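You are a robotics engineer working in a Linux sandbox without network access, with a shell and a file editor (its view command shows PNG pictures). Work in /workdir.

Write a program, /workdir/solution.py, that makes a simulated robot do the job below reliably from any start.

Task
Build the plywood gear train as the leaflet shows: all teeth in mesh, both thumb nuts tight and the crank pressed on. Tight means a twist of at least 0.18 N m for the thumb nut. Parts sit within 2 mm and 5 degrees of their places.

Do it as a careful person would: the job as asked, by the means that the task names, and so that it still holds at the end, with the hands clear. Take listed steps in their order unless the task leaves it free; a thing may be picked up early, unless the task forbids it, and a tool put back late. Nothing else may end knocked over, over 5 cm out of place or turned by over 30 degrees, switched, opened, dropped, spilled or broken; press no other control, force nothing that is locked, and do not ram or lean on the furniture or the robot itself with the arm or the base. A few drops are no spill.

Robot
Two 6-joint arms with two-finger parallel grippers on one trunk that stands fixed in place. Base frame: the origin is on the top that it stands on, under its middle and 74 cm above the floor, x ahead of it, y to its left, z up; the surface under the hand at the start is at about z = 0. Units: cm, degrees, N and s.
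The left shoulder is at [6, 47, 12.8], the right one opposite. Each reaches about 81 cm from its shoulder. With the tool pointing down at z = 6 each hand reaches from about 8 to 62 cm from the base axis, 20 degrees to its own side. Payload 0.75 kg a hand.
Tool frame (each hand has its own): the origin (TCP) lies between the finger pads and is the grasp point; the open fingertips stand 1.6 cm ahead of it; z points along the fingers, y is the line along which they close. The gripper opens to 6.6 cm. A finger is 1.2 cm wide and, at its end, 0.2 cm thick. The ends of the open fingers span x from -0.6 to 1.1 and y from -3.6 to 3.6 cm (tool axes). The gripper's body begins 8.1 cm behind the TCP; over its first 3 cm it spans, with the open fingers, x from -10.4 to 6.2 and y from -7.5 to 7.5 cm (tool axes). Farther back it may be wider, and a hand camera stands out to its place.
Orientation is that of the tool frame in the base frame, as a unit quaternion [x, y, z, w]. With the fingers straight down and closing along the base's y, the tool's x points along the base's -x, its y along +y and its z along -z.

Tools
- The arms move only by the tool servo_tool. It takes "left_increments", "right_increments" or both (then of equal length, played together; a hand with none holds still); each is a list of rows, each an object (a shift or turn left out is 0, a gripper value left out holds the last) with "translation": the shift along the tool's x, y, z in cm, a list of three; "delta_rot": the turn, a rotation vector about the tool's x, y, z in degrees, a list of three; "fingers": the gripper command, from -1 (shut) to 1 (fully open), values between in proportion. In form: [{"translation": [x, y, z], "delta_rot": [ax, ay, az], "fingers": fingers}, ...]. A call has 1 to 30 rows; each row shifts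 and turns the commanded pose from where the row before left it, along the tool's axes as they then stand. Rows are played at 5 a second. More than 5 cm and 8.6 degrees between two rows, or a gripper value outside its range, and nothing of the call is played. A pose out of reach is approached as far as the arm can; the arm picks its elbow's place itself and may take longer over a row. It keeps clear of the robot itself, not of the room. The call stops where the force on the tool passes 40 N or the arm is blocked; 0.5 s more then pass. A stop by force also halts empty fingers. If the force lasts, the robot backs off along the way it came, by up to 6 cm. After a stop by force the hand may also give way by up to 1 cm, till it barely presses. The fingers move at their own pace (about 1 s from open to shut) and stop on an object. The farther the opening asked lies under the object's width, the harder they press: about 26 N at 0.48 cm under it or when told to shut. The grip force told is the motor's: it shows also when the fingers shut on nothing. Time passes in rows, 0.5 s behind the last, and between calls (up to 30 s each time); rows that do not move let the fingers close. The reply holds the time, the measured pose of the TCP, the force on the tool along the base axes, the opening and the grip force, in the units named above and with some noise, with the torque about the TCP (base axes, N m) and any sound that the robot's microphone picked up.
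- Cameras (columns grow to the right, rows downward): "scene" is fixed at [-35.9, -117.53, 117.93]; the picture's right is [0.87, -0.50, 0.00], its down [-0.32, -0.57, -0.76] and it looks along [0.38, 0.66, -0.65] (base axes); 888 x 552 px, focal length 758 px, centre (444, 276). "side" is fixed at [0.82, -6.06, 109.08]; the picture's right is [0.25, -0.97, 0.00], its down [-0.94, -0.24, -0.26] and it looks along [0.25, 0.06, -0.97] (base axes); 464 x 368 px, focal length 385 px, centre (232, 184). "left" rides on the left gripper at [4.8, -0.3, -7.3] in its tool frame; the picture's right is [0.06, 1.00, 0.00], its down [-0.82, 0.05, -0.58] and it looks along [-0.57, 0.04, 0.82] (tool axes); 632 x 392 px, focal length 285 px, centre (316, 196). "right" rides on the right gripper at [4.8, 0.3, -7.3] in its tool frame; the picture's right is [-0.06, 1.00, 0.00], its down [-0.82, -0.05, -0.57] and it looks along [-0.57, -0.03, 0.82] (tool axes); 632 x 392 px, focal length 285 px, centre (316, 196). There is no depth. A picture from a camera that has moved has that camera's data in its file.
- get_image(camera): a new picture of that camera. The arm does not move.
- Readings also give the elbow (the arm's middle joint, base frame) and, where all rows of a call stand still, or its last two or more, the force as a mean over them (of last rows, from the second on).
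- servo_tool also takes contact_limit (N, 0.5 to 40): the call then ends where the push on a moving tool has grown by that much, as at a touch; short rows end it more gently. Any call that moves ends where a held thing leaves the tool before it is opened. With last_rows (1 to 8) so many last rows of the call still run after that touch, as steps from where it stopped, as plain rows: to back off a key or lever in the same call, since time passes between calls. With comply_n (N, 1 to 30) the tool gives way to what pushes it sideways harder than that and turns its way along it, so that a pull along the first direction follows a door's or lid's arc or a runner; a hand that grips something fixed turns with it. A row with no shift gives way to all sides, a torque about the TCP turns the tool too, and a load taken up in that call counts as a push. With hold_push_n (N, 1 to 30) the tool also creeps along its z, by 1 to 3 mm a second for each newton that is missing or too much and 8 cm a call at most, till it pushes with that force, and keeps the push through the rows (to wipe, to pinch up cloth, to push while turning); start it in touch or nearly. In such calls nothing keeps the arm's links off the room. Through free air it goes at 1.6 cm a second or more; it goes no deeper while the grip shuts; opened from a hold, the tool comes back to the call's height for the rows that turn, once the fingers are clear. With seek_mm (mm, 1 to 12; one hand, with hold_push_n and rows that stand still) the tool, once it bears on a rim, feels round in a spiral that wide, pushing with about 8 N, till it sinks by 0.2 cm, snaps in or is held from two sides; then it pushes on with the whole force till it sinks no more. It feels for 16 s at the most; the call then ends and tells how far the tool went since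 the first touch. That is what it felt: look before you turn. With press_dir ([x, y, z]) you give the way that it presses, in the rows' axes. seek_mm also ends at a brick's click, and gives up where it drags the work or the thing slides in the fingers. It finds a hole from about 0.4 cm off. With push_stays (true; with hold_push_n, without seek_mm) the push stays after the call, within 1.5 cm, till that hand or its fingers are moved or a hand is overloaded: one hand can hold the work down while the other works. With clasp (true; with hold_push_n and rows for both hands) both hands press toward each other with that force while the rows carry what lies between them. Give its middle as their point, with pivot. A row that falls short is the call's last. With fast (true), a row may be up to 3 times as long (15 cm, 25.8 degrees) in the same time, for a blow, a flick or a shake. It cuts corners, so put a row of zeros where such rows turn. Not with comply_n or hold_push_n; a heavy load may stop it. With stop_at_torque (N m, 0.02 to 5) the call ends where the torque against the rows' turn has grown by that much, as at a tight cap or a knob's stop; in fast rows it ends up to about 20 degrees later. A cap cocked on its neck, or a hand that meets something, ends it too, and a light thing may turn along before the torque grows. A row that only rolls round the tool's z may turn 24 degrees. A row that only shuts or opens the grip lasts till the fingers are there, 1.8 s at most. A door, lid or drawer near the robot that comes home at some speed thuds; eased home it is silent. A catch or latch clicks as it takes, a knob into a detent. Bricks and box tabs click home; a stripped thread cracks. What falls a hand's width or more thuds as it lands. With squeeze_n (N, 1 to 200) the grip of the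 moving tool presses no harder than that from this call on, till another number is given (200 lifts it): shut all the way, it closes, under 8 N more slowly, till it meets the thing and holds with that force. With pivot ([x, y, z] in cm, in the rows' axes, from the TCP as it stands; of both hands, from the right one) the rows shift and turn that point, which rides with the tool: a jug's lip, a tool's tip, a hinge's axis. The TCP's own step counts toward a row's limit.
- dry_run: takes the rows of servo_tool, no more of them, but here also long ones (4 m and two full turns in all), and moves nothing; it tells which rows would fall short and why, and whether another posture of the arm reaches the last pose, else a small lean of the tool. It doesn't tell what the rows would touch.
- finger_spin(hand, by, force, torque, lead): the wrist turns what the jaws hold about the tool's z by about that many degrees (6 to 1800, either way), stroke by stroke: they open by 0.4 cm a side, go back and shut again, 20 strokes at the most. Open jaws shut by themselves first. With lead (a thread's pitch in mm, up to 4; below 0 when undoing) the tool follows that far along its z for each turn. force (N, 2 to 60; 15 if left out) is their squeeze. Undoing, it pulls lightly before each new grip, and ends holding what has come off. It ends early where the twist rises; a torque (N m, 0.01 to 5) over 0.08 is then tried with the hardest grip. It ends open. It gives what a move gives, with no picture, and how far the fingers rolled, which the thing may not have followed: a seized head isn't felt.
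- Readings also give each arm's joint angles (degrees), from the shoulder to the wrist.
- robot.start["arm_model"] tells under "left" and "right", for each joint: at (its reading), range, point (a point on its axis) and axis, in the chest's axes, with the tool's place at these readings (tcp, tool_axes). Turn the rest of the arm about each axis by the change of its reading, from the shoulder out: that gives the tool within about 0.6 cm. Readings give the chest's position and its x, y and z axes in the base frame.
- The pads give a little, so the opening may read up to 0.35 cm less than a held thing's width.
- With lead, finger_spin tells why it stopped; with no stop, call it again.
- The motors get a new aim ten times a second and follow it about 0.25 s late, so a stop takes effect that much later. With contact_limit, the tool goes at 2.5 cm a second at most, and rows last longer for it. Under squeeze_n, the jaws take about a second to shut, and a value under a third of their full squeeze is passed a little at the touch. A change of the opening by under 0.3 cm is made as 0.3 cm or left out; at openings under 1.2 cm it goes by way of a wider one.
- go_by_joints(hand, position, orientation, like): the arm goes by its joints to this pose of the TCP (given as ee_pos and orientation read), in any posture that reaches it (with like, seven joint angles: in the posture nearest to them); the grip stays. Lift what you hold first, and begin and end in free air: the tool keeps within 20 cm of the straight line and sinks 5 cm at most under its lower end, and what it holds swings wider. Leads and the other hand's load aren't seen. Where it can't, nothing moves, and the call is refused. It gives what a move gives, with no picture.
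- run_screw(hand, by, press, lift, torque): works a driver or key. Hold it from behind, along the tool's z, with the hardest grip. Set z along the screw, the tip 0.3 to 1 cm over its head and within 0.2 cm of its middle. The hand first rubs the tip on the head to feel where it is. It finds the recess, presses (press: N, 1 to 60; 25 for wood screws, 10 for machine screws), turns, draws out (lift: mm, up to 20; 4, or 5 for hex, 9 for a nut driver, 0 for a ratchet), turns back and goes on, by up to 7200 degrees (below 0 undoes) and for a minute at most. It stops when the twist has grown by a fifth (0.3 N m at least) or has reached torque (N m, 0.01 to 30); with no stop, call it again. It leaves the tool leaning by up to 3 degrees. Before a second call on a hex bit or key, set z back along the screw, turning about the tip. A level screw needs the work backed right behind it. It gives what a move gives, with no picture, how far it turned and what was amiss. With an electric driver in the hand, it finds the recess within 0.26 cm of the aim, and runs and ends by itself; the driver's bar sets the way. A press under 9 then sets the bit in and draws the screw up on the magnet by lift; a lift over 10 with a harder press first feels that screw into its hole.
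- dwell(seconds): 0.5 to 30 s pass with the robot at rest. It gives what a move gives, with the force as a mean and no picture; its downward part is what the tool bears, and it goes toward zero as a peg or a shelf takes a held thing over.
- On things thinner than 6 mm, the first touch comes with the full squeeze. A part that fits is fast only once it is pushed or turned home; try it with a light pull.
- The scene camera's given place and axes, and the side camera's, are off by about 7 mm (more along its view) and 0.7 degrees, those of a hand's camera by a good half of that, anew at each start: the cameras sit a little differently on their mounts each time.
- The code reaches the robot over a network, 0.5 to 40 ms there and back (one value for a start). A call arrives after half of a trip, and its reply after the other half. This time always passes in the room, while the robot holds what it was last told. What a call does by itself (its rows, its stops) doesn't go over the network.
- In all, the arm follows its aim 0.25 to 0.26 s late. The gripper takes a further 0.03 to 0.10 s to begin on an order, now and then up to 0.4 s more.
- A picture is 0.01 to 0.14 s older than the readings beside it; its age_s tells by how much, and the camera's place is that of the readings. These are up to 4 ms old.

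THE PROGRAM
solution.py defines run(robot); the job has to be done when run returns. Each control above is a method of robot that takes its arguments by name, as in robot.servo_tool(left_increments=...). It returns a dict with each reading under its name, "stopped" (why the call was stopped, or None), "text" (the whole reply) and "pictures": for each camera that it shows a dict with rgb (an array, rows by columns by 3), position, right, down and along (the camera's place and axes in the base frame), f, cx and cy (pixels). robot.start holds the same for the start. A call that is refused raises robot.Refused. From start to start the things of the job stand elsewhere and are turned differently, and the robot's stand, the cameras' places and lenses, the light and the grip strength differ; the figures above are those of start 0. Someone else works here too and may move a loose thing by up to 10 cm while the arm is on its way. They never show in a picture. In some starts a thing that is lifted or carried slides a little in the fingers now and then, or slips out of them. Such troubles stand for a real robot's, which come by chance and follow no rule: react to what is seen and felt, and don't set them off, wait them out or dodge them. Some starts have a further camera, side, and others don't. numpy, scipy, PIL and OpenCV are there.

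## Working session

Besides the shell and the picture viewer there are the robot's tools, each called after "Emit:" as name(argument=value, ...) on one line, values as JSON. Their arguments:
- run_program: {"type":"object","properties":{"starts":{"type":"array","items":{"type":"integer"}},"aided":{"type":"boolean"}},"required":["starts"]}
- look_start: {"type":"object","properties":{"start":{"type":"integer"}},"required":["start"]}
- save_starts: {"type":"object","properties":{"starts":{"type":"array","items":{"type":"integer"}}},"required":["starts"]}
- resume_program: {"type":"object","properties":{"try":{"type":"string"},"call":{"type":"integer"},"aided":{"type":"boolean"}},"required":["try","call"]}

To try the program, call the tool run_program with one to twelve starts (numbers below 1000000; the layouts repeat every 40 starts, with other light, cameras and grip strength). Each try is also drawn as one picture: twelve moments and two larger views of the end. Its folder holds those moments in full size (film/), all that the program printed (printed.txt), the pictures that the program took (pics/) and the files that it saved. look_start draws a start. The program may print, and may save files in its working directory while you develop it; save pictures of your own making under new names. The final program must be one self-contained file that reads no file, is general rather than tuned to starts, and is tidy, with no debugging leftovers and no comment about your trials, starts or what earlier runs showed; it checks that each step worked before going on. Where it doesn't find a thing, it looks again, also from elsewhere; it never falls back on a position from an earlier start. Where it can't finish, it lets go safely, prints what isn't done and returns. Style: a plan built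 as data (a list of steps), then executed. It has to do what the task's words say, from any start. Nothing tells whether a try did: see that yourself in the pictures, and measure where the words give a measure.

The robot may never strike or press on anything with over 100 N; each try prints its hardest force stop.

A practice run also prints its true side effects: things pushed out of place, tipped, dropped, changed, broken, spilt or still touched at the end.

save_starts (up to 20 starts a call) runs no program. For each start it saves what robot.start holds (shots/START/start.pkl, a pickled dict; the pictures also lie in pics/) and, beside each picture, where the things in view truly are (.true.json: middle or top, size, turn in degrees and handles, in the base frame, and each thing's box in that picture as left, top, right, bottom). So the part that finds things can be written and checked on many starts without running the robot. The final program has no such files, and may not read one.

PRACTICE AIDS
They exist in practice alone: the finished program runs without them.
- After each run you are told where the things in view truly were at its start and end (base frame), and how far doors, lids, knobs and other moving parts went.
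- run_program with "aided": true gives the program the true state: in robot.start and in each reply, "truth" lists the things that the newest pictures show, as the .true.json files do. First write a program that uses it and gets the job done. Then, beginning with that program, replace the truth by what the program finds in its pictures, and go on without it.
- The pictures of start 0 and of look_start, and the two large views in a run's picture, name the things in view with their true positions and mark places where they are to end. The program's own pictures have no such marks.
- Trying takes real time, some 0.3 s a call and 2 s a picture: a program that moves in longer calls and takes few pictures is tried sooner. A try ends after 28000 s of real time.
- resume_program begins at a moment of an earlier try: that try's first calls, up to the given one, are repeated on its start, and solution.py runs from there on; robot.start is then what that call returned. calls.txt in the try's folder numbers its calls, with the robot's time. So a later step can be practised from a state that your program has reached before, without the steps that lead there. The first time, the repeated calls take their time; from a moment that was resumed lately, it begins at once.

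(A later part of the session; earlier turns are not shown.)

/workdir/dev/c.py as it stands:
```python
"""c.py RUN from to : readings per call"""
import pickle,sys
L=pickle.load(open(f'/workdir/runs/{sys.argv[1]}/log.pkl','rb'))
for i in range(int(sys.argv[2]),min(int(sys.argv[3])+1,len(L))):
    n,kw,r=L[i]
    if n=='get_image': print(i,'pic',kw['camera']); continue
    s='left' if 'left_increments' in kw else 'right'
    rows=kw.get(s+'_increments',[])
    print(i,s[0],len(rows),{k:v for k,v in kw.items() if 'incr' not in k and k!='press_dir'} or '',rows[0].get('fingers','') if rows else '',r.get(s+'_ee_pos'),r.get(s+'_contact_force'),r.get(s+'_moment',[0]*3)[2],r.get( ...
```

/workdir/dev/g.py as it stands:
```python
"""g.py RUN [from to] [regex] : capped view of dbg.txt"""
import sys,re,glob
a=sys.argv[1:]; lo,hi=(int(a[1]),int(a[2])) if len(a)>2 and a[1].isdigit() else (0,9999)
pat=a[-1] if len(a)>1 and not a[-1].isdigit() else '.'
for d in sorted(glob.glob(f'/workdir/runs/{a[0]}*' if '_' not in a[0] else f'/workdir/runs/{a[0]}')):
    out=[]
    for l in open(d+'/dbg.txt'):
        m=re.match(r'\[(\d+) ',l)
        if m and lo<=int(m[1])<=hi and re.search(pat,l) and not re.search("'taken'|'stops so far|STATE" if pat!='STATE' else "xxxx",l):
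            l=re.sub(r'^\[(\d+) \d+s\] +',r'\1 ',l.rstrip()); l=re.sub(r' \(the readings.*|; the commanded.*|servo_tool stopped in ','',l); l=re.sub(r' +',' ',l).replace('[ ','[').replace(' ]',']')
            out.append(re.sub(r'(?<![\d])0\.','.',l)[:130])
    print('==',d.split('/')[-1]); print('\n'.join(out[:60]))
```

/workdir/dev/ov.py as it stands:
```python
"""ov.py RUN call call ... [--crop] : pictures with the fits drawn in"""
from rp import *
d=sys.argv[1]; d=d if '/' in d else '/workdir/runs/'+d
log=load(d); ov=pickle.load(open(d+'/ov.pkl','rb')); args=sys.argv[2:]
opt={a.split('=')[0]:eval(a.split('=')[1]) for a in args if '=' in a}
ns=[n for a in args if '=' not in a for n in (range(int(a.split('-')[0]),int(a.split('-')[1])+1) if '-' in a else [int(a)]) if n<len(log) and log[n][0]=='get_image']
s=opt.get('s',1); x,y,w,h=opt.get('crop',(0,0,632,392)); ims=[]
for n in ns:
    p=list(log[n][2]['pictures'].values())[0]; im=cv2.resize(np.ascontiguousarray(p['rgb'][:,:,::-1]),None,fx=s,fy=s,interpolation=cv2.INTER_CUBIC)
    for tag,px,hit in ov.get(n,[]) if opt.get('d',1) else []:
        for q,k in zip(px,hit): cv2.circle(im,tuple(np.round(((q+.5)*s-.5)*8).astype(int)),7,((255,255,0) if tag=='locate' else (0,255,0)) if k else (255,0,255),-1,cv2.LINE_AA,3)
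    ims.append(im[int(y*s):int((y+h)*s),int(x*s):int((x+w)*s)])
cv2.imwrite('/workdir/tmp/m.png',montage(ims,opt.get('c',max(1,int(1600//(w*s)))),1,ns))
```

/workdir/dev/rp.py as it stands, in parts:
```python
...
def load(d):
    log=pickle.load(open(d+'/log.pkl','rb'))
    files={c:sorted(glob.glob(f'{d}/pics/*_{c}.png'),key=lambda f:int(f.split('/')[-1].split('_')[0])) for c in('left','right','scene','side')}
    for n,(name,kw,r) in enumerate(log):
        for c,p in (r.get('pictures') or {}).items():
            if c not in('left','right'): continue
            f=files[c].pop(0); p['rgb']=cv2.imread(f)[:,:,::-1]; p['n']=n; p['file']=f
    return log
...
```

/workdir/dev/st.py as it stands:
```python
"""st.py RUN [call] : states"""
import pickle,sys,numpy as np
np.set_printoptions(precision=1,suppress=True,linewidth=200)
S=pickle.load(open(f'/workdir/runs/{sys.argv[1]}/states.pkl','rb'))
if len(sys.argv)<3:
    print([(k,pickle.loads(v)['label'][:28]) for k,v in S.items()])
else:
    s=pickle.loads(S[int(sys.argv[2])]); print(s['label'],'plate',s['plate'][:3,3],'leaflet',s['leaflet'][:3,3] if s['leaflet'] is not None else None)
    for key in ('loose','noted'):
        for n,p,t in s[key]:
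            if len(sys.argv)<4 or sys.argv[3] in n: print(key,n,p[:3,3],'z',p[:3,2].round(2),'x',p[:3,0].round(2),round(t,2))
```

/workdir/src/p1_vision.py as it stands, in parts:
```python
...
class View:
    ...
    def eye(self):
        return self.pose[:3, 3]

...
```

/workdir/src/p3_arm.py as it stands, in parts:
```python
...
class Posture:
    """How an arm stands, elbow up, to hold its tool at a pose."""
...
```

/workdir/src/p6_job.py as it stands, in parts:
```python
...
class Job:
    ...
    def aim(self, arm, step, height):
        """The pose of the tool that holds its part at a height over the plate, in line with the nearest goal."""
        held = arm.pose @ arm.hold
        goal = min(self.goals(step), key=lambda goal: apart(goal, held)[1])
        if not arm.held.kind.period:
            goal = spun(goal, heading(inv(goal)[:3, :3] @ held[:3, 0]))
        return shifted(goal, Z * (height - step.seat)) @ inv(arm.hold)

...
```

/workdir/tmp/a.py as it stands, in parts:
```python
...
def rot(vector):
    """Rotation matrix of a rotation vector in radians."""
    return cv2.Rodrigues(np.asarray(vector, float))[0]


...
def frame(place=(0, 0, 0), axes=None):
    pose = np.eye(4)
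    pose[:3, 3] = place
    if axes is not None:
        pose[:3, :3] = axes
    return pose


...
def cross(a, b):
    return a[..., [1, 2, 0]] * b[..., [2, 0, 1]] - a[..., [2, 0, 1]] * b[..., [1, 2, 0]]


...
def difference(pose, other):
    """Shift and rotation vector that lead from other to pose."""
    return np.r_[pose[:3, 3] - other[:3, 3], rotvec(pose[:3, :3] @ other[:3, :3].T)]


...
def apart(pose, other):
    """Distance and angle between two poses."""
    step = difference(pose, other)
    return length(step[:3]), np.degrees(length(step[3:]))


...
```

```bash
cd /workdir/dev; cat > lag2.py <<'E'
from lag import *
run,a,b=sys.argv[1],int(sys.argv[2]),int(sys.argv[3])
L=pickle.load(open(f'/workdir/runs/{run}/log.pkl','rb')); aim=None
for i in range(a,b+1):
    n,kw,r=L[i]
    if n!='servo_tool': continue
    s='left' if 'left_increments' in kw else 'right'; sh=np.array([6,47 if s=='left' else -47,12.8])
    P=frame(r[s+'_ee_pos'],Rotation.from_quat(r[s+'_orientation']).as_matrix()); J=Posture(sh,P).jacobian
    tau=J.T@np.r_[np.array(r[s+'_contact_force'])/100,r[s+'_moment']]
    if aim is None: aim=P
    else:
        for row in kw[s+'_increments']: aim=aim@frame(row.get('translation',(0,0,0)),rot(np.radians(row.get('delta_rot',(0,0,0)))))
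    print(i,len(kw[s+'_increments']),'z %.2f aim %.2f'%(P[2,3],aim[2,3]),'lag',np.degrees(np.linalg.solve(J,difference(aim,P)))[[0,1,2,4]],'tau',tau[[0,1,2,4]],[k for k in kw if 'incr' not in k] or '')
E
python lag2.py 023_start14 145 206
```

```text
145 19 z 10.44 aim 10.44 lag [ 0. -0.  0.  0.] tau [-0.11  1.28  3.85  2.77] 
147 1 z 10.30 aim 11.24 lag [ 0.25 -1.76  1.24 -0.67] tau [-0.11 -1.17 -4.15 -3.08] 
149 5 z 10.12 aim 11.06 lag [ 0.3  -1.83  1.37 -0.8 ] tau [ 0.19 -0.74 -4.12 -3.24] 
150 5 z 10.17 aim 11.13 lag [ 0.25 -1.72  1.15 -0.43] tau [-0.2  -0.59 -4.07 -3.28] 
151 5 z 10.08 aim 10.93 lag [ 0.24 -1.58  1.1  -0.42] tau [-0.26  0.11 -2.32 -2.05] 
152 4 z 10.08 aim 10.91 lag [ 0.2  -1.54  1.07 -0.29] tau [ 0.11 -0.1  -3.14 -2.68] 
153 4 z 10.03 aim 10.87 lag [ 0.23 -1.5   0.99 -0.39] tau [-0.04  0.28 -2.41 -2.22] 
154 10 z 9.42 aim 9.10 lag [ 0.21 -0.25  1.07 -0.65] tau [ 0.01 -0.12  1.52  1.39] 
155 6 z 9.26 aim 8.81 lag [ 0.19 -0.44  1.65 -0.98] tau [ 0.3  -1.57 -1.26 -0.22] 
156 11 z 9.18 aim 9.69 lag [ 0.19 -1.47  1.58 -0.98] tau [-0.27 -1.88 -4.22 -2.67] 
158 3 z 10.55 aim 11.85 lag [-0.12 -2.01  0.99 -0.84] tau [-0.05  2.26  0.84 -0.5 ] 
160 6 z 10.25 aim 11.13 lag [-0.11 -1.72  1.28 -0.64] tau [ 0.46 -0.63 -3.91 -3.13] 
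161 5 z 10.20 aim 10.93 lag [-0.09 -1.49  1.19 -0.41] tau [-0.2  -0.89 -3.77 -2.85] 
162 9 z 9.77 aim 9.43 lag [-0.06 -0.07  0.79 -0.18] tau [ 0.21 -0.09  1.03  1.01] 
163 2 z 9.71 aim 9.58 lag [-0.03 -0.43  1.01 -0.71] tau [-0.42  1.04  3.61  2.64] 
164 8 z 9.82 aim 10.73 lag [-0.01 -2.04  1.78 -1.14] tau [ 0.38  0.13 -2.81 -2.54] 
165 7 z 9.66 aim 10.59 lag [-0.03 -1.93  1.57 -0.83] tau [ 0.06 -0.44 -3.84 -3.13] 
166 7 z 9.51 aim 10.43 lag [-0.03 -1.67  1.13 -0.54] tau [-0.02 -0.67 -3.83 -3.  ] 
167 11 z 8.95 aim 8.58 lag [-0.02 -0.22  1.11 -0.69] tau [ 0.24 -1.6  -0.69  0.32] 
168 5 z 6.89 aim 6.34 lag [ 0.01 -0.08  1.23 -1.17] tau [-0.27 -2.36 -0.87  0.56] 
170 6 z 6.58 aim 6.30 lag [-0.02 -0.4   1.25 -0.98] tau [-0.23 -0.07  1.55  1.43] 
171 7 z 6.56 aim 6.10 lag [ 0.   -0.45  1.7  -1.53] tau [ 0.05 -2.19 -1.32  0.09] 
172 12 z 6.48 aim 6.94 lag [ 0.03 -1.59  1.89 -1.62] tau [-0.1  -1.28 -2.62 -1.52] 
173 8 z 6.40 aim 7.05 lag [ 0.07 -1.71  1.74 -1.45] tau [ 0.26 -1.27 -3.04 -1.87] 
174 6 z 6.40 aim 7.05 lag [ 0.1  -1.63  1.6  -1.29] tau [ 0.3   1.03  0.06 -0.36] 
175 11 z 6.41 aim 7.05 lag [ 0.07 -1.63  1.62 -1.29] tau [-0.05 -0.4  -1.46 -0.92] 
176 6 z 6.39 aim 7.05 lag [ 0.09 -1.63  1.57 -1.26] tau [ 0.09  0.63 -0.45 -0.61] 
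178 1 z 6.44 aim 7.65 lag [ 0.32 -1.68  0.59 -0.33] tau [-0.4   2.81  1.89  0.17] 
180 4 z 6.33 aim 7.02 lag [ 0.29 -1.56  1.4  -1.04] tau [-0.17 -1.56 -3.44 -2.07] 
181 6 z 6.38 aim 6.88 lag [ 0.28 -1.52  1.71 -1.45] tau [-0.39 -0.21 -1.09 -0.69] 
182 8 z 6.35 aim 6.90 lag [ 0.26 -1.52  1.6  -1.29] tau [-0.27 -1.03 -2.67 -1.64] 
183 6 z 6.24 aim 6.90 lag [ 0.25 -1.44  1.25 -0.94] tau [-0.3  -0.53 -2.23 -1.5 ] 
184 11 z 6.11 aim 6.90 lag [ 0.2  -1.34  0.82 -0.51] tau [-0.56  1.74  1.91  0.71] 
185 6 z 6.13 aim 6.90 lag [ 0.26 -1.36  0.89 -0.52] tau [-0.32  0.36 -1.35 -1.27] 
187 1 z 6.82 aim 8.12 lag [-0.   -1.41 -0.09 -0.48] tau [0.06 3.15 3.54 1.45] 
189 4 z 7.02 aim 7.60 lag [ 0.02 -1.42  1.37 -1.34] tau [ 0.4  -0.64 -1.35 -0.69] 
190 6 z 7.03 aim 7.48 lag [ 0.03 -1.44  1.65 -1.35] tau [ 0.29 -1.02 -1.97 -1.03] 
191 6 z 6.95 aim 7.50 lag [ 0.07 -1.39  1.38 -1.04] tau [-0.31 -1.14 -2.76 -1.67] 
192 7 z 6.93 aim 7.35 lag [ 0.07 -1.4   1.64 -1.36] tau [ 0.43 -1.77 -2.36 -0.98] 
193 7 z 6.92 aim 7.33 lag [ 0.07 -1.4   1.65 -1.38] tau [-0.33 -1.48 -2.28 -1.01] 
194 7 z 6.94 aim 7.33 lag [ 0.09 -1.31  1.54 -1.26] tau [ 0.33 -1.12 -1.88 -0.88] 
195 6 z 6.87 aim 7.33 lag [ 0.08 -1.3   1.39 -1.13] tau [-0.14 -1.35 -2.06 -0.89] 
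196 11 z 6.90 aim 7.33 lag [ 0.04 -1.25  1.36 -1.1 ] tau [-0.17  1.85  2.94  1.57] 
197 6 z 6.85 aim 7.33 lag [ 0.06 -1.33  1.4  -1.1 ] tau [-0.25 -1.22 -2.09 -1.01] 
199 1 z 6.99 aim 7.60 lag [ 0.38 -1.31  1.11 -1.  ] tau [-0.71  1.59  2.85  1.62] 
201 5 z 7.08 aim 7.37 lag [ 0.28 -1.36  1.82 -1.53] tau [-0.47 -1.68 -2.45 -1.13] 
202 8 z 7.29 aim 7.43 lag [ 0.3  -1.38  2.15 -1.95] tau [ 0.02 -2.68 -2.4  -0.57] 
203 10 z 7.32 aim 7.46 lag [ 0.3  -1.4   2.18 -2.  ] tau [-0.55 -2.03 -1.99 -0.52] 
204 9 z 7.25 aim 7.73 lag [ 0.27 -1.45  1.61 -1.24] tau [-0.33 -1.81 -2.71 -1.28] 
205 7 z 7.28 aim 7.70 lag [ 0.26 -1.39  1.62 -1.31] tau [-0.03 -1.59 -2.52 -1.23] 
206 7 z 7.17 aim 7.67 lag [ 0.25 -1.37  1.43 -1.12] tau [-0.49 -1.22 -2.11 -1.04] 
```

```bash
cd /workdir/dev; python g.py 023_start16 100 130 'transfer|refit|TROUBLE|search|closed'; python g.py 023_start16 255 300 'transfer|refit|TROUBLE|search|closed|hold|HEARD|STOP|sink'; python g.py 023_start16 438 456 'transfer|refit|TROUBLE|search|closed'; python g.py 023_start13 58 76 'transfer|refit|TROUBLE|search|closed';  python g.py 023_start14 295 312 'transfer|refit|TROUBLE|search|closed'; python ov.py 023_start16 105 107 120 272-282 s=0.8 c=3
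```

```text
== 023_start16
105 transfer mount the blue gear on the front axle left 0 .4 True
107 refit 0 .0 [. . . -. . .] [8.54 16.93 -.21]
107 TROUBLE the blue gear is no longer where it was
112 search ['blue gear']
114 search ['blue gear']
116 search ['blue gear']
118 transfer mount the blue gear on the front axle left 0 .2 True
120 refit 0 .0 [-.04 -.12 -.19 .07 .21 .09] [-.83 15.29 -.21]
120 TROUBLE the blue gear is no longer where it was
125 transfer mount the blue gear on the front axle left 0 .4 True
127 refit 84 1.0 [.02 .02 .11 .23 .02 .16] [-.83 15.29 -.18]
129 refit 64 1.0 [.03 -.02 .06 .3 -.04 .15] [-.8 15.27 -.13]
== 023_start16
257 sink 1.59 [.1 .3] [-2.5 -3.7 8.1]
258 sink 1.59 [.09 .29] [-1.4 -4.1 6.9]
259 sink 1.59 [.09 .29] [-1.7 -3.8 6.3]
263 hold 116 .78 [.17 . -.25 -.29 8.22 -.25]
265 hold 102 .65 [.13 . -.26 -.72 7.62 -.03]
270 sink 1.51 [.09 .27] [-1. -2.1 6.1]
271 sink 1.51 [.08 .27] [-1.3 -3.2 6.6]
272 sink 1.49 [.09 .28] [-1.6 -4.2 5.]
276 hold 61 .44 [.11 -.01 -.48 -.97 9.3 -.59]
276 TROUBLE the red gear is not in the hand as it should be
280 hold 76 .54 [.1 -.01 -.46 -.78 9.69 -.49]
284 transfer mount the red gear on the right axle right 0 1.9 True
286 refit 53 1.0 [.09 .11 -.14 -.39 .05 .37] [28.92 -17.81 -.14]
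288 refit 104 1.0 [-.07 -.12 .14 .11 .17 -.16] [28.84 -17.93 .]
293 closed 2.07 2.2
296 hold 107 .83 [-.07 -. .08 .03 -.42 -.29]
298 hold 109 .84 [. -. . .01 .09 .02]
== 023_start16
444 transfer mount the thumb nut on the left stud right 0 .8 False
446 refit 6 .07 [-.89 -.29 -.01 .65 .12 -12.45] [22.34 -28.64 .12]
446 TROUBLE the thumb nut is no longer where it was
451 transfer mount the thumb nut on the left stud right 10 1.4 False
453 refit 76 1.0 [.04 -.06 .09 -.21 -.03 -.83] [43.48 -21.74 .05]
455 refit 76 1.0 [-.01 . .04 -.25 -.12 -.26] [43.47 -21.74 .09]
== 023_start13
60 transfer mount the tall spacer on the right axle right 0 .7 True
63 refit 78 .96 [-.13 -.17 -.14 .04 . .] [13.99 .04 -.14]
65 refit 23 .88 [.02 .01 -.01 -.07 -.19 -.] [14.01 .06 -.15]
65 TROUBLE the tall spacer is no longer where it was
70 transfer mount the tall spacer on the right axle right 0 .1 True
72 refit 67 .96 [.03 -.04 .03 .08 -.12 -.03] [14.05 .06 -.16]
74 refit 63 .9 [-.02 -.03 .07 -.32 . .02] [14.03 .03 -.09]
== 023_start14
299 transfer mount the pillar on the left stud left 0 .5 True
302 refit 21 .78 [.13 -.11 -.04 .01 -.03 -.] [20.24 -.2 -.04]
302 TROUBLE the pillar is no longer where it was
307 transfer mount the pillar on the left stud left 0 .2 True
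309 refit 63 .9 [. -. -.03 .02 . .] [20.28 -.19 -.16]
311 refit 58 .83 [-.06 -.04 .1 .2 .01 .01] [20.22 -.22 -.06]
```

View /workdir/tmp/m.png

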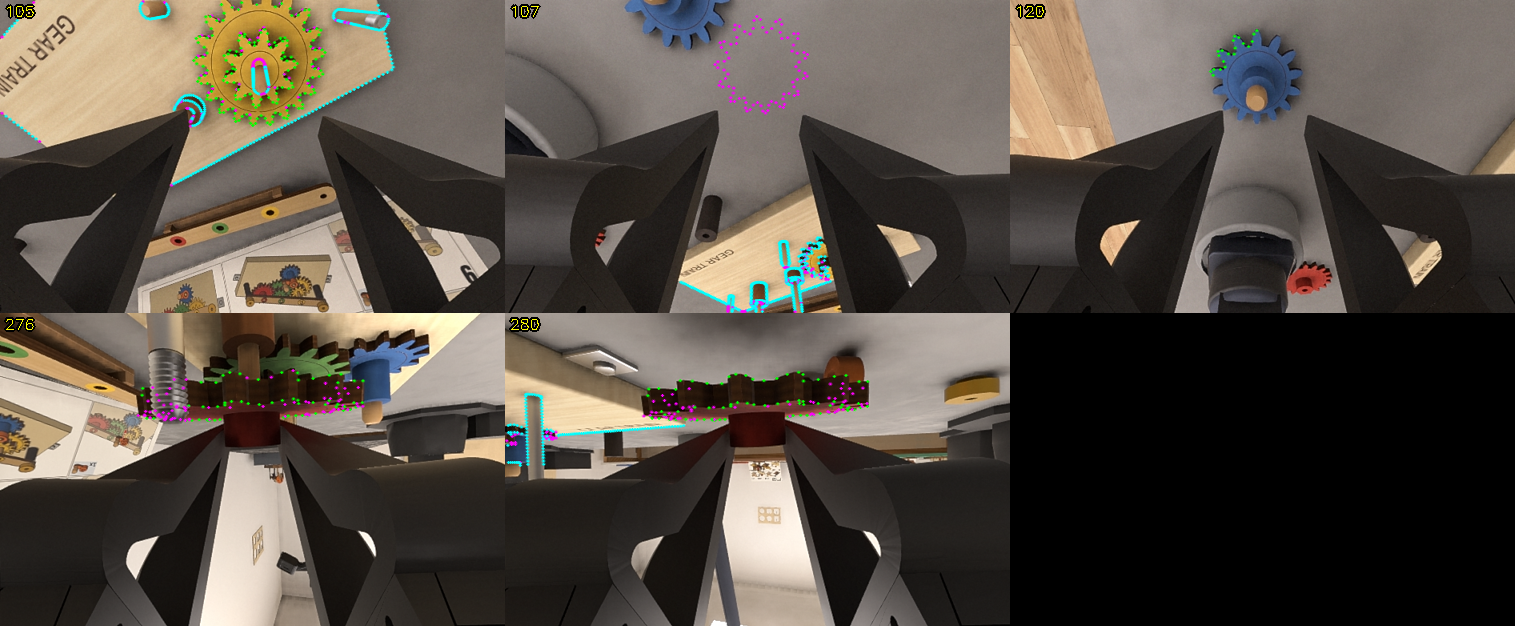

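```bash
cd /workdir/dev; python st.py 023_start16 118 | grep -v noted; python g.py 023_start16 195 262 'transfer|refit|TROUBLE|search|closed|hold|HEARD|STOP|sink|seek|locate'; python ov.py 023_start16 215-258 s=0.63 c=4
```

```text
mount mount the blue gear on the front axle plate [30.   4.9  1.8] leaflet [49.5 -1.5  0. ]
loose bridge [42.7 -1.1  1.4] z [-0. -0.  1.] x [ 1.  -0.1  0. ] 0.23
loose pillar [15.9  4.5 -0.3] z [-0.  0.  1.] x [1. 0. 0.] 0.59
loose green gear [24.9 35.1 -0.1] z [ 0. -0.  1.] x [1. 0. 0.] 0.42
loose red gear [  8.2 -10.7  -0.1] z [-0. -0.  1.] x [ 1. -0.  0.] 0.33
loose crank [ 25.2 -21.6   0.9] z [ 0.3  0.9 -0. ] x [-0.9  0.3 -0.1] 0.35
loose thumb nut [ 19.3 -29.9  -0.2] z [-0. -0.  1.] x [ 1. -0.  0.] 0.36
loose thumb nut [ 43.4 -21.7  -0. ] z [-0. -0.  1.] x [0.9 0.4 0. ] 0.36
loose pillar [ 33.1 -27.5  -0.2] z [-0. -0.  1.] x [ 1. -0.  0.] 0.36
loose blue gear [-0.8 15.4 -0. ] z [-0.  0.  1.] x [0.9 0.3 0. ] 0.21
== 023_start16
196 locate 281 .83 [.04 .06 .12 -.02 .35 -.47] [.18 .15 -.18]
196 refit 126 .98 [-.02 .04 .05 -.51 1.08 -.17] [8.21 -10.68 -.01]
198 refit 107 1.0 [-.01 -.06 -.06 .06 -.26 .37] [8.2 -10.74 -.07]
201 closed 2.07 2.2
204 hold 110 .82 [-.07 -.01 .44 .32 -.13 1.88]
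204 locate 307 .81 [. .04 -.02 .22 -.08 -.16] [-.19 -.22 -.16]
206 hold 111 .83 [-. . . -.01 .04 .01]
206 locate 266 .83 [-.08 -.01 .07 -.08 .01 -.11] [-.15 -.12]
212 sink .11 [.02 .04] [-5.2 -10.5 -1.2]
213 sink .05 [.05 .06] [-3.3 -5. 4.4]
214 sink .04 [.04 .07] [-2.9 -3.2 4.2]
215 hold 112 .84 [.01 -. -. .05 .28 .02]
215 locate 287 .86 [.02 -.03 -.02 .03 .04 .] [-.17]
217 hold 109 .81 [.02 . -. -.05 .52 .01]
217 locate 261 .86 [.03 -.03 -.04 -.01 -.05 -.09] [.13 .2]
223 sink .49 [.06 .16] [1.1 3. 3.8]
224 sink -.25 [.09 .2] [2.2 5. 2.9]
226 hold 129 .91 [.26 .01 -.05 -.42 9. .3]
226 locate 304 .85 [-.01 .01 .02 .01 -.04 -.11] [-.34]
231 sink 1.58 [.02 .24] [-5.2 -7.6 11.1]
232 sink 1.58 [.02 .25] [-5.1 -9.3 9.7]
233 sink 1.57 [.03 .25] [-6.4 -8.6 7.4]
237 hold 134 .93 [.26 . -.14 -.32 8.06 -.55]
237 locate 294 .81 [.04 .01 -.02 -.06 . -.] [.16 -.23]
239 hold 134 .92 [.17 -. -.08 .09 6.21 -.01]
239 locate 243 .81 [.02 -. -.01 -.42 .16 -.11] [-.19 .19]
244 sink 1.57 [.04 .19] [-3.1 -6.4 9.6]
245 sink 1.58 [.04 .19] [-7.7 -13.6 4.7]
246 sink 1.57 [.06 .19] [-3.4 -7. 10.4]
250 hold 127 .88 [.26 -.01 -.2 .68 9.27 .45]
250 locate 212 .79 [.02 .06 .02 .23 -.04 -.21] [.29 -.15 .13]
252 hold 119 .82 [.14 . -.12 .09 5.82 .13]
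252 locate 208 .82 [. .03 -.02 -.22 .13 -.02] [.23]
257 sink 1.59 [.1 .3] [-2.5 -3.7 8.1]
258 sink 1.59 [.09 .29] [-1.4 -4.1 6.9]
259 sink 1.59 [.09 .29] [-1.7 -3.8 6.3]
```

View /workdir/tmp/m.png

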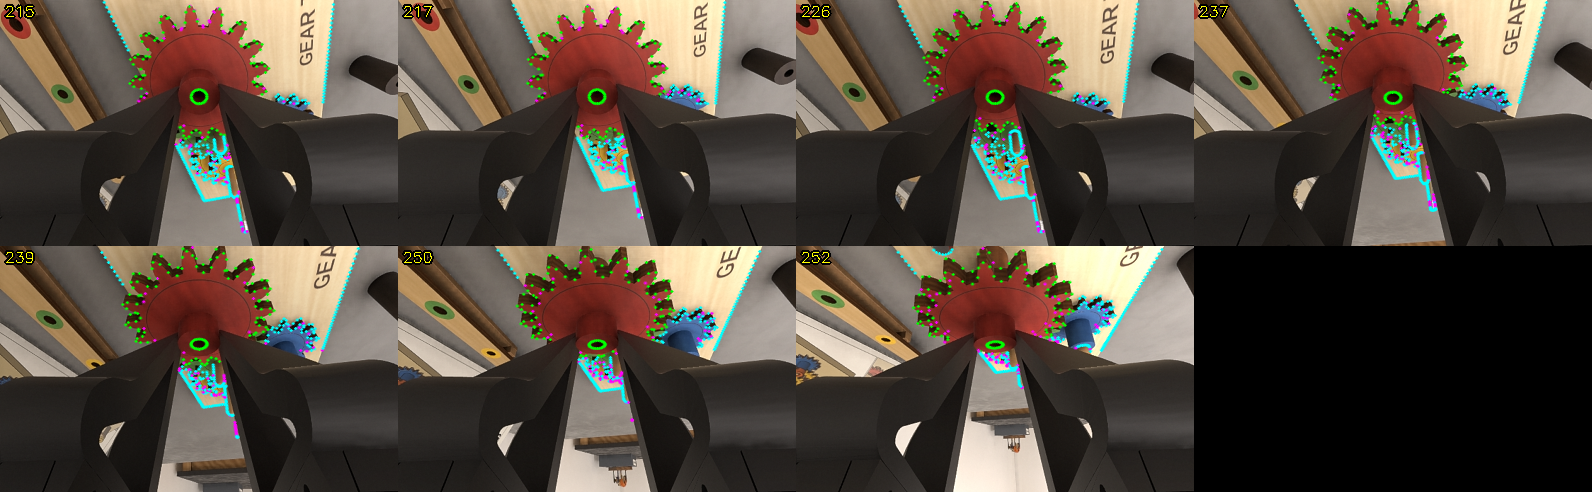

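```bash
cd /workdir/dev; python g.py 023_start16 203 245 'settle|sink|hold'; python c.py 023_start16 210 246
```

```text
== 023_start16
204 hold 110 .82 [-.07 -.01 .44 .32 -.13 1.88]
206 hold 111 .83 [-. . . -.01 .04 .01]
206 settle .215 [.06 .1 .51 .35 -.04 -.25]
207 settle .42 [.19 .31 .09 .57 -.15 -.41]
208 settle .155 [.09 .1 .07 .19 -.01 -.16]
209 settle .084 [.07 .01 .1 .03 .01 -.1]
210 settle .29 [.14 .19 .29 .65 -.24 -.1]
212 sink .11 [.02 .04] [-5.2 -10.5 -1.2]
213 sink .05 [.05 .06] [-3.3 -5. 4.4]
214 sink .04 [.04 .07] [-2.9 -3.2 4.2]
215 hold 112 .84 [.01 -. -. .05 .28 .02]
217 hold 109 .81 [.02 . -. -.05 .52 .01]
217 settle .394 [.17 .31 .55 -.2 .04 -.12]
218 settle .405 [.19 .27 .4 .78 -.51 -.13]
219 settle .104 [-.02 -.01 .31 .44 -.05 -.13]
220 settle .145 [.05 -.06 -.37 -.2 .04 .12]
221 settle .416 [.19 .3 .29 .65 -.33 .19]
223 sink .49 [.06 .16] [1.1 3. 3.8]
224 sink -.25 [.09 .2] [2.2 5. 2.9]
226 hold 129 .91 [.26 .01 -.05 -.42 9. .3]
227 settle .364 [. .21 .85 .7 -.27 -.19]
228 settle .37 [. .19 .84 1.12 -.27 .14]
229 settle .372 [.01 .19 .83 .9 -.1 -.58]
231 sink 1.58 [.02 .24] [-5.2 -7.6 11.1]
232 sink 1.58 [.02 .25] [-5.1 -9.3 9.7]
233 sink 1.57 [.03 .25] [-6.4 -8.6 7.4]
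237 hold 134 .93 [.26 . -.14 -.32 8.06 -.55]
239 hold 134 .92 [.17 -. -.08 .09 6.21 -.01]
240 settle .312 [.04 .14 .85 .41 -.17 .17]
241 settle .323 [.03 .14 .83 .85 -.12 .03]
242 settle .337 [.04 .14 .81 1.02 -.06 -.37]
244 sink 1.57 [.04 .19] [-3.1 -6.4 9.6]
245 sink 1.58 [.04 .19] [-7.7 -13.6 4.7]
210 r 2   [29.96, -0.07, 10.14] [6.5, 15.2, 0.5] -0.02 2.07 29.0  
211 r 4   [29.91, -0.13, 9.99] [7.3, 15.5, 0.7] 0.0 2.07 28.6  
212 r 11   [29.85, -0.22, 9.2] [-5.2, -10.5, -1.2] -0.03 2.07 28.6  
213 r 4   [29.88, -0.2, 9.14] [-3.3, -5.0, 4.4] -0.04 2.07 29.0  
214 r 5   [29.87, -0.19, 9.13] [-2.9, -3.2, 4.2] -0.04 2.07 28.6  
215 pic right
216 r 3   [29.97, 0.06, 10.41] [-0.4, -0.8, -5.3] -0.02 2.07 29.2  
217 pic right
218 r 5   [29.99, 0.02, 10.27] [6.8, 16.2, 0.7] 0.0 2.07 29.0  
219 r 5   [29.78, -0.26, 10.18] [1.5, 3.2, -2.2] -0.02 2.07 29.3  
220 r 8   [29.85, -0.32, 9.49] [-3.3, -6.6, -0.5] -0.02 2.07 29.0  
221 r 11   [29.99, 0.05, 10.16] [-0.2, -1.3, -4.3] 0.04 2.07 28.8  
222 r 5   [29.91, -0.11, 10.21] [8.2, 15.0, 0.9] 0.04 2.07 29.2  
223 r 10   [29.86, -0.12, 9.61] [1.1, 3.0, 3.8] -0.05 2.07 29.1  
224 r 6   [29.88, -0.09, 8.87] [2.2, 5.0, 2.9] 0.03 2.07 28.5  
225 r 2   [29.89, -0.07, 8.6] [1.0, 2.9, 14.6] -0.01 2.07 29.2  
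226 pic right
227 r 2   [29.79, -0.24, 8.59] [2.7, 7.9, 5.1] -0.05 2.07 28.8  
228 r 8   [29.79, -0.26, 8.58] [-0.8, 0.3, 12.9] -0.06 2.07 29.1  
229 r 8   [29.8, -0.26, 8.57] [-5.2, -9.8, 10.7] 0.08 2.07 29.2  
230 r 10   [29.81, -0.25, 8.57] [-3.2, -7.0, 13.9] -0.05 2.07 29.3  
231 r 9   [29.81, -0.24, 8.56] [-5.2, -7.6, 11.1] -0.04 2.07 29.3  
232 r 8   [29.81, -0.23, 8.56] [-5.1, -9.3, 9.7] -0.03 2.07 29.1  
233 r 8   [29.81, -0.23, 8.56] [-6.4, -8.6, 7.4] -0.05 2.07 28.8  
234 r 6   [29.87, -0.27, 8.55] [-5.4, -10.1, 8.2] 0.1 2.07 29.3  
235 r 11   [29.76, -0.24, 8.53] [-6.9, -9.8, 8.6] -0.12 2.07 29.0  
236 r 6   [29.81, -0.24, 8.51] [-6.0, -9.5, 8.1] 0.1 2.07 29.2  
237 pic right
238 r 2   [29.77, -0.39, 8.6] [1.6, 5.3, 4.7] -0.04 2.07 29.5  
239 pic right
240 r 2   [29.74, -0.57, 8.65] [0.4, 3.9, 4.6] 0.02 2.07 29.3  
241 r 8   [29.74, -0.57, 8.63] [-1.9, -1.7, 10.8] 0.01 2.07 28.9  
242 r 8   [29.75, -0.57, 8.62] [-4.3, -7.8, 13.0] 0.08 2.07 28.4  
243 r 9   [29.74, -0.56, 8.62] [-6.4, -8.7, 10.9] -0.04 2.07 28.8  
244 r 9   [29.76, -0.57, 8.62] [-3.1, -6.4, 9.6] 0.05 2.07 28.5  
245 r 11   [29.77, -0.54, 8.63] [-7.7, -13.6, 4.7] -0.04 2.07 29.3  
246 r 6   [29.78, -0.54, 8.62] [-3.4, -7.0, 10.4] 0.05 2.07 29.1  
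```

```bash
cd /workdir/dev; cat > ss.py <<'E'
"""ss.py RUN : per mount: calls, time, settle steps, sinks, seeks"""
import sys,re,glob
for d in sorted(glob.glob(f'/workdir/runs/{sys.argv[1]}*')):
    rows=[];cur=None
    for l in open(d+'/dbg.txt'):
        m=re.match(r'\[(\d+) (\d+)s\] +(\S+) ?(.*)',l)
        if not m: continue
        if m[3]=='STATE':
            w=m[4].split(); 
            if w[1]=='place': cur=dict(n=w[4][:5],t=int(m[2]),sink=0,seek=0,look=0); rows.append(cur)
            elif cur and 'dt' not in cur: cur['dt']=int(m[2])-cur['t']
        elif cur and 'dt' not in cur:
            if m[3] in('sink','seek'): cur[m[3]]+=1
            if m[3]=='hold': cur['look']+=1
    print(d[-8:],' '.join(f"{r['n']}:{r['look']}/{r['sink']}"+'S'*r['seek'] for r in rows))
E
python ss.py 023
cat > lag3.py <<'E'
from lag import *
import glob,re
# outcome of each inch: wanted joint motion (from the settle log) against what happened
W=[];G=[];RAD=[]
for d in sorted(glob.glob('/workdir/runs/023*')):
    L=pickle.load(open(d+'/log.pkl','rb')); S={}
    for l in open(d+'/dbg.txt'):
        m=re.match(r'\[(\d+) \d+s\] +settle (\S+) \[(.*)\]',l)
        if m: S[int(m[1])]=(float(m[2]),np.array(m[3].split(),float))
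    for i,(e,v) in S.items():
        if i+1 in S: W.append((e,S[i+1][0]))
W=np.array(W)
for lo,hi in((0,.1),(.1,.15),(.15,.25),(.25,.4),(.4,2)):
    k=(W[:,0]>=lo)&(W[:,0]<hi); print(lo,hi,k.sum(),np.percentile(W[k,1],[10,25,50,75,90]))
E
python lag3.py
```

```text
_start12 short:2/3 tall:2/4 yello:2/3 blue:3/2 green:3/5 red:3/5 pilla:2/3 pilla:2/2 bridg:2/3 thumb:2/1 thumb:2/1 crank:2/4
_start13 short:2/4 tall:2/3 yello:4/6 blue:3/4 green:3/4 red:3/3 pilla:4/5 pilla:2/3 bridg:2/4 thumb:2/1 thumb:4/4 crank:2/3
_start14 short:4/7 tall:2/4 yello:2/3 blue:3/3 green:15/21 green:3/4 red:3/3 pilla:2/3 pilla:2/3 bridg:2/2 thumb:2/1 thumb:2/1 crank:2/2
_start16 short:2/3 tall:2/2 yello:4/9 blue:3/4 green:7/7S red:13/17 red:3/5 pilla:2/3 pilla:2/3 bridg:11/19 thumb:2/1 thumb:2/2 crank:2/2
3_start7 short:2/3 tall:2/4 yello:2/3 blue:3/4 green:3/4 red:3/4 pilla:2/3 pilla:2/3 bridg:2/2 thumb:2/1 thumb:3/3
3_start8 short:2/4 tall:2/5 yello:6/7S blue:3/3 green:3/6 red:3/4 pilla:2/3 pilla:2/2 bridg:2/2 thumb:2/3 thumb:2/1 crank:2/3
0 0.1 38 [0.08 0.09 0.11 0.15 0.25]
0.1 0.15 130 [0.06 0.09 0.12 0.15 0.21]
0.15 0.25 317 [0.08 0.12 0.17 0.21 0.26]
0.25 0.4 144 [0.09 0.14 0.21 0.29 0.37]
0.4 2 26 [0.15 0.22 0.3  0.38 0.43]
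```

```bash
cd /workdir/dev; cat > lag4.py <<'E'
from lag import *
import glob,re
def sequences(d):
    L=pickle.load(open(d+'/log.pkl','rb')); aim={}; last={}; seqs=[]; cur={}
    free=set()
    for l in open(d+'/dbg.txt'):
        m=re.match(r'\[(\d+) \d+s\] +settle ',l)
        if m: free.add(int(m[1])+1)
    for i,(n,kw,r) in enumerate(L):
        if n!='servo_tool' or 'refused' in r: continue
        s='left' if 'left_increments' in kw else 'right'; sh=np.array([6,47 if s=='left' else -47,12.8])
        P=frame(r[s+'_ee_pos'],Rotation.from_quat(r[s+'_orientation']).as_matrix()); po=Posture(sh,P); J=po.jacobian
        if s not in aim or r['stopped'] or len(kw)>1 or apart(P,last[s])[0]>8 or apart(P,last[s])[1]>20:
            aim[s]=P; cur[s]=[]; seqs.append(cur[s]); before=None
        else:
            a0=aim[s]
            for row in kw[s+'_increments']: aim[s]=aim[s]@frame(row.get('translation',(0,0,0)),rot(np.radians(row.get('delta_rot',(0,0,0)))))
            cur[s].append(dict(i=i,free=i in free and 'fingers' not in kw[s+'_increments'][0],lag=np.degrees(np.linalg.solve(J,difference(aim[s],P))),mot=np.degrees(np.linalg.solve(J,difference(P,last[s]))),
                 daim=np.degrees(np.linalg.solve(J,difference(aim[s],a0))),rad=po.radius,play=np.degrees(po.play),rows=len(kw[s+'_increments']),side=s,q=r[s+'_joint angles']))
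        last[s]=P
    return [q for q in seqs if sum(c['free'] for c in q)>=3]
if __name__=='__main__':
    for q in sequences('/workdir/runs/'+sys.argv[1]):
        if not int(sys.argv[2])<=q[0]['i']<=int(sys.argv[3]): continue
        print('rad',round(q[0]['rad']),q[0]['play'])
        for c in q[:int(sys.argv[4])]: print(c['i'],'F' if c['free'] else ' ',' | '.join('%5.2f %5.2f'%(c['mot'][j],c['lag'][j]) for j in (0,1,2,4,5)))
E
python lag4.py 023_start16 190 210 17;  python lag4.py 023_start12 238 245 8; python lag4.py 023_start8 80 125 14
```

```text
rad 52 [0.22 0.73 0.5  0.07 0.12 0.27]
205   -0.18  0.03 |  0.05  0.19 |  0.17  0.26 | -1.77  0.18 | -1.72 -0.12
207 F -0.02  0.06 |  0.51 -0.15 | -0.08  1.02 | -0.68  0.12 |  0.15 -0.52
208 F  0.01  0.05 | -0.21 -1.54 |  0.41  0.91 |  0.21  0.09 | -0.23 -0.41
209 F -0.00  0.05 | -0.10 -1.60 |  0.11  0.81 |  0.14 -0.29 | -0.07 -0.32
210 F -0.00  0.05 | -0.15 -1.50 | -0.10  0.91 | -0.41  0.05 | -0.01 -0.32
211 F  0.04  0.01 | -0.22 -1.27 |  0.68  0.39 | -0.56  0.64 |  0.06 -0.38
212   -0.06  0.07 |  0.79 -0.15 |  0.13  0.44 |  0.01 -0.04 | -0.18 -0.14
213   -0.02  0.09 |  0.10 -0.23 | -0.05  1.26 | -0.04 -0.83 |  0.14 -0.27
214    0.01  0.08 |  0.01 -0.25 | -0.01  1.12 | -0.01 -0.72 |  0.01 -0.40
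216    0.06  0.10 | -0.29 -1.97 | -1.93  0.45 |  1.50 -0.16 | -0.02 -0.23
218 F -0.02  0.12 | -0.96 -1.73 |  1.97  0.99 | -2.14  0.10 |  0.01 -0.33
219 F -0.03  0.15 | -0.36 -1.23 |  0.79  0.46 |  0.09  0.16 | -0.07 -0.29
220 F -0.02  0.17 |  0.69 -0.20 |  0.12  0.13 | -0.20  0.10 | -0.23 -0.09
221 F  0.02  0.15 | -0.03 -1.53 | -1.22  0.03 |  0.32  0.23 | -0.07 -0.02
222 F  0.02  0.12 | -0.52 -1.15 |  0.81  0.24 | -0.38  0.68 |  0.68 -0.01
223   -0.04  0.16 |  0.46  0.13 |  0.33  0.15 | -0.39  0.64 | -0.38 -0.13
224    0.03  0.13 |  0.21  0.17 |  1.08 -0.20 | -1.49  0.88 |  0.07 -0.31
rad 55 [0.22 0.76 0.5  0.07 0.12 0.27]
242    0.44  0.30 |  3.70 -0.12 |  4.17  0.64 | -7.37 -0.52 | -1.81  0.47
244 F  0.16  0.14 | -0.17 -1.55 |  0.54  0.41 | -0.16 -0.36 |  0.32  0.46
245 F -0.04 -0.21 |  0.06 -1.79 | -0.12  0.48 |  0.48 -0.93 |  0.03  0.36
246 F  0.03 -0.38 | -0.37 -1.60 |  0.43 -0.05 | -0.54 -0.29 |  0.15  0.21
247 F  0.01 -0.38 | -0.06 -1.50 | -0.91 -0.01 |  0.08 -0.69 |  0.14 -0.00
248   -0.02 -0.36 | -0.00 -1.49 | -0.09  0.08 |  0.00 -0.70 | -0.04  0.04
249    0.02 -0.38 | -0.06 -1.43 |  0.05  0.02 | -0.06 -0.63 |  0.04 -0.01
250   -0.01 -0.37 |  0.04 -1.46 | -0.13  0.14 |  0.02 -0.65 |  0.09 -0.10
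rad 40 [0.22 0.59 0.5  0.07 0.12 0.27]
84    0.05 -0.03 |  0.66 -0.01 |  0.03  0.99 | -3.05 -0.03 |  0.17 -0.95
86 F  0.01 -0.04 |  0.21  0.12 |  0.81  0.77 | -1.07  0.43 | -0.14 -0.91
87 F -0.01 -0.03 |  0.23 -0.10 |  0.14  0.64 |  0.12  0.65 | -0.12 -0.77
88 F -0.00 -0.03 | -0.45 -0.89 |  0.22  0.46 | -0.03  0.66 | -0.41 -0.39
89 F  0.01 -0.05 |  0.15  0.17 |  0.07  0.22 |  0.08  0.58 |  0.62 -0.31
90 F  0.00 -0.04 |  0.26 -0.05 | -0.06  0.28 |  0.20  0.32 | -0.13 -0.69
91    0.02 -0.07 |  0.22  0.20 |  0.08  0.95 | -1.18 -0.01 | -0.08 -0.73
92   -0.00 -0.07 | -0.22  0.66 |  0.29  1.00 | -0.44  0.08 | -0.25 -0.43
93    0.04 -0.10 |  0.17  0.77 | -0.24  1.19 |  0.29  0.09 |  0.16 -0.59
95   -0.02 -0.16 | -0.63 -1.17 | -1.23 -0.19 |  1.89  0.39 | -0.26 -0.65
97 F -0.04 -0.12 |  0.40 -0.05 |  0.39  0.87 | -1.01  0.35 | -0.27 -0.45
98 F  0.01 -0.14 |  0.14 -0.17 |  0.00  0.98 |  0.59  0.34 |  0.02 -0.46
99 F  0.02 -0.16 | -0.35 -1.04 |  0.52  0.67 | -0.78  0.57 |  0.05 -0.51
100 F -0.00 -0.16 |  0.01 -1.04 |  0.18  0.57 |  0.18  0.59 |  0.26 -0.07
rad 39 [0.22 0.58 0.5  0.07 0.12 0.27]
123   -0.04 -0.02 |  0.87 -0.02 |  2.03 -0.09 | -3.42  0.07 | -0.68 -0.21
125 F  0.04 -0.13 |  0.37 -0.21 |  0.38  0.03 | -0.67 -0.09 |  0.13 -0.34
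126 F -0.02 -0.20 | -0.03 -1.41 |  0.15 -0.09 | -0.29  0.03 | -0.26 -0.37
127 F -0.02 -0.28 | -0.57 -1.25 |  0.23 -0.33 | -0.55  0.44 | -0.07 -0.30
128 F -0.06 -0.24 |  0.33  0.04 |  0.01 -1.34 |  0.15  0.92 | -0.24 -0.05
129 F -0.03 -0.07 |  0.19 -0.15 | -0.37 -1.31 |  0.26  0.72 |  0.07  0.38
130   -0.06 -0.02 |  0.61 -0.04 |  0.66  0.04 | -1.10  0.05 | -0.05  0.56
131    0.03  0.06 |  0.92 -0.02 |  0.79  0.14 | -1.79  0.02 |  0.06  0.50
133 F -0.01  0.07 |  0.67  0.14 |  0.58 -0.19 | -1.25  0.52 | -0.07  0.45
134    0.08 -0.01 |  0.35  0.28 |  0.11  0.03 | -0.38  0.08 |  0.16  0.30
135    0.01 -0.02 |  0.45 -0.16 |  0.13 -0.10 | -0.09  0.17 |  0.07  0.23
136    0.00 -0.02 | -2.58 -1.43 | -3.46 -0.77 |  6.52 -0.02 | -0.48 -0.20
```

```bash
cd /workdir/dev; cat > lag5.py <<'E'
from lag import *
import glob,re
def data(d):
    L=pickle.load(open(d+'/log.pkl','rb')); out=[]; last={}; free=set()
    for l in open(d+'/dbg.txt'):
        m=re.match(r'\[(\d+) \d+s\] +settle ',l)
        if m: free.add(int(m[1])+1)
    for i,(n,kw,r) in enumerate(L):
        if n!='servo_tool' or 'refused' in r: continue
        s='left' if 'left_increments' in kw else 'right'; sh=np.array([6,47 if s=='left' else -47,12.8])
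        P=frame(r[s+'_ee_pos'],Rotation.from_quat(r[s+'_orientation']).as_matrix()); po=Posture(sh,P); J=po.jacobian
        Jw=J[:3]+cross(J[3:].T,-20*P[:3,2]).T
        tau=np.r_[(Jw.T@np.array(r[s+'_contact_force'])/100)[:3],(J[3:].T@r[s+'_moment'])[3:]]
        T=np.eye(4)
        for row in kw[s+'_increments']: T=T@frame(row.get('translation',(0,0,0)),rot(np.radians(row.get('delta_rot',(0,0,0)))))
        if s in last and i in free and 'fingers' not in kw[s+'_increments'][0]:
            P0,tau0=last[s]
            out.append(dict(i=i,dl=np.degrees(np.linalg.solve(J,difference(P0@T,P))),mot=np.degrees(np.linalg.solve(J,difference(P,P0))),dt=tau-tau0,tau=tau,tau0=tau0,J=J,rad=po.radius,side=s,run=d))
        last[s]=P,tau
    return out
if __name__=='__main__':
    D=[x for d in sorted(glob.glob('/workdir/runs/023*')) for x in data(d)]
    A=np.array([x['dl'] for x in D]); B=np.array([x['dt'] for x in D]); M=np.array([x['mot'] for x in D]); T=np.array([x['tau'] for x in D])
    print(len(D)); K=np.linalg.lstsq(A,B,rcond=None)[0]; print(K.T); print('res',(B-A@K).std(0),'of',B.std(0))
    for j in range(6):
        print(j,'corr',np.corrcoef(A[:,j],B[:,j])[0,1].round(2),'tau when moved +',np.percentile(T[M[:,j]>.15,j],[10,50,90]),'-',np.percentile(T[M[:,j]<-.15,j],[10,50,90]), 'dl std',A[:,j].std().round(2))
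    print(np.corrcoef(A.T))
E
python lag5.py
```

```text
820
[[-0.88  0.    0.03 -0.5  -0.01 -0.29]
 [-0.06 -2.62 -0.1   0.01  1.19  0.03]
 [-0.01 -0.32 -2.48  0.02 -1.63 -0.03]
 [ 0.04 -0.01 -0.02 -0.07 -0.   -0.06]
 [ 0.03  0.03  0.12  0.01  0.02 -0.  ]
 [-0.02 -0.    0.01 -0.17  0.02 -0.21]]
res [0.36 0.54 0.63 0.07 0.13 0.07] of [0.4  1.72 1.06 0.07 0.14 0.09]
0 corr -0.32 tau when moved + [-0.59 -0.32 -0.06] - [0.02 0.33 0.56] dl std 0.15
1 corr -0.92 tau when moved + [-1.9  -1.16 -0.6 ] - [1.09 2.2  2.84] dl std 0.62
2 corr -0.68 tau when moved + [-1.19 -0.8  -0.11] - [-0.07  1.01  1.42] dl std 0.4
3 corr -0.12 tau when moved + [-0.09 -0.04  0.03] - [-0.05  0.03  0.08] dl std 0.2
4 corr -0.09 tau when moved + [-0.13 -0.07  0.11] - [-0.03  0.1   0.16] dl std 0.29
5 corr -0.6 tau when moved + [-0.13 -0.07  0.  ] - [-0.02  0.07  0.11] dl std 0.34
[[ 1.    0.02  0.04 -0.28 -0.05  0.29]
 [ 0.02  1.   -0.23 -0.03  0.11  0.01]
 [ 0.04 -0.23  1.    0.   -0.47  0.07]
 [-0.28 -0.03  0.    1.    0.04 -0.44]
 [-0.05  0.11 -0.47  0.04  1.   -0.04]
 [ 0.29  0.01  0.07 -0.44 -0.04  1.  ]]
```

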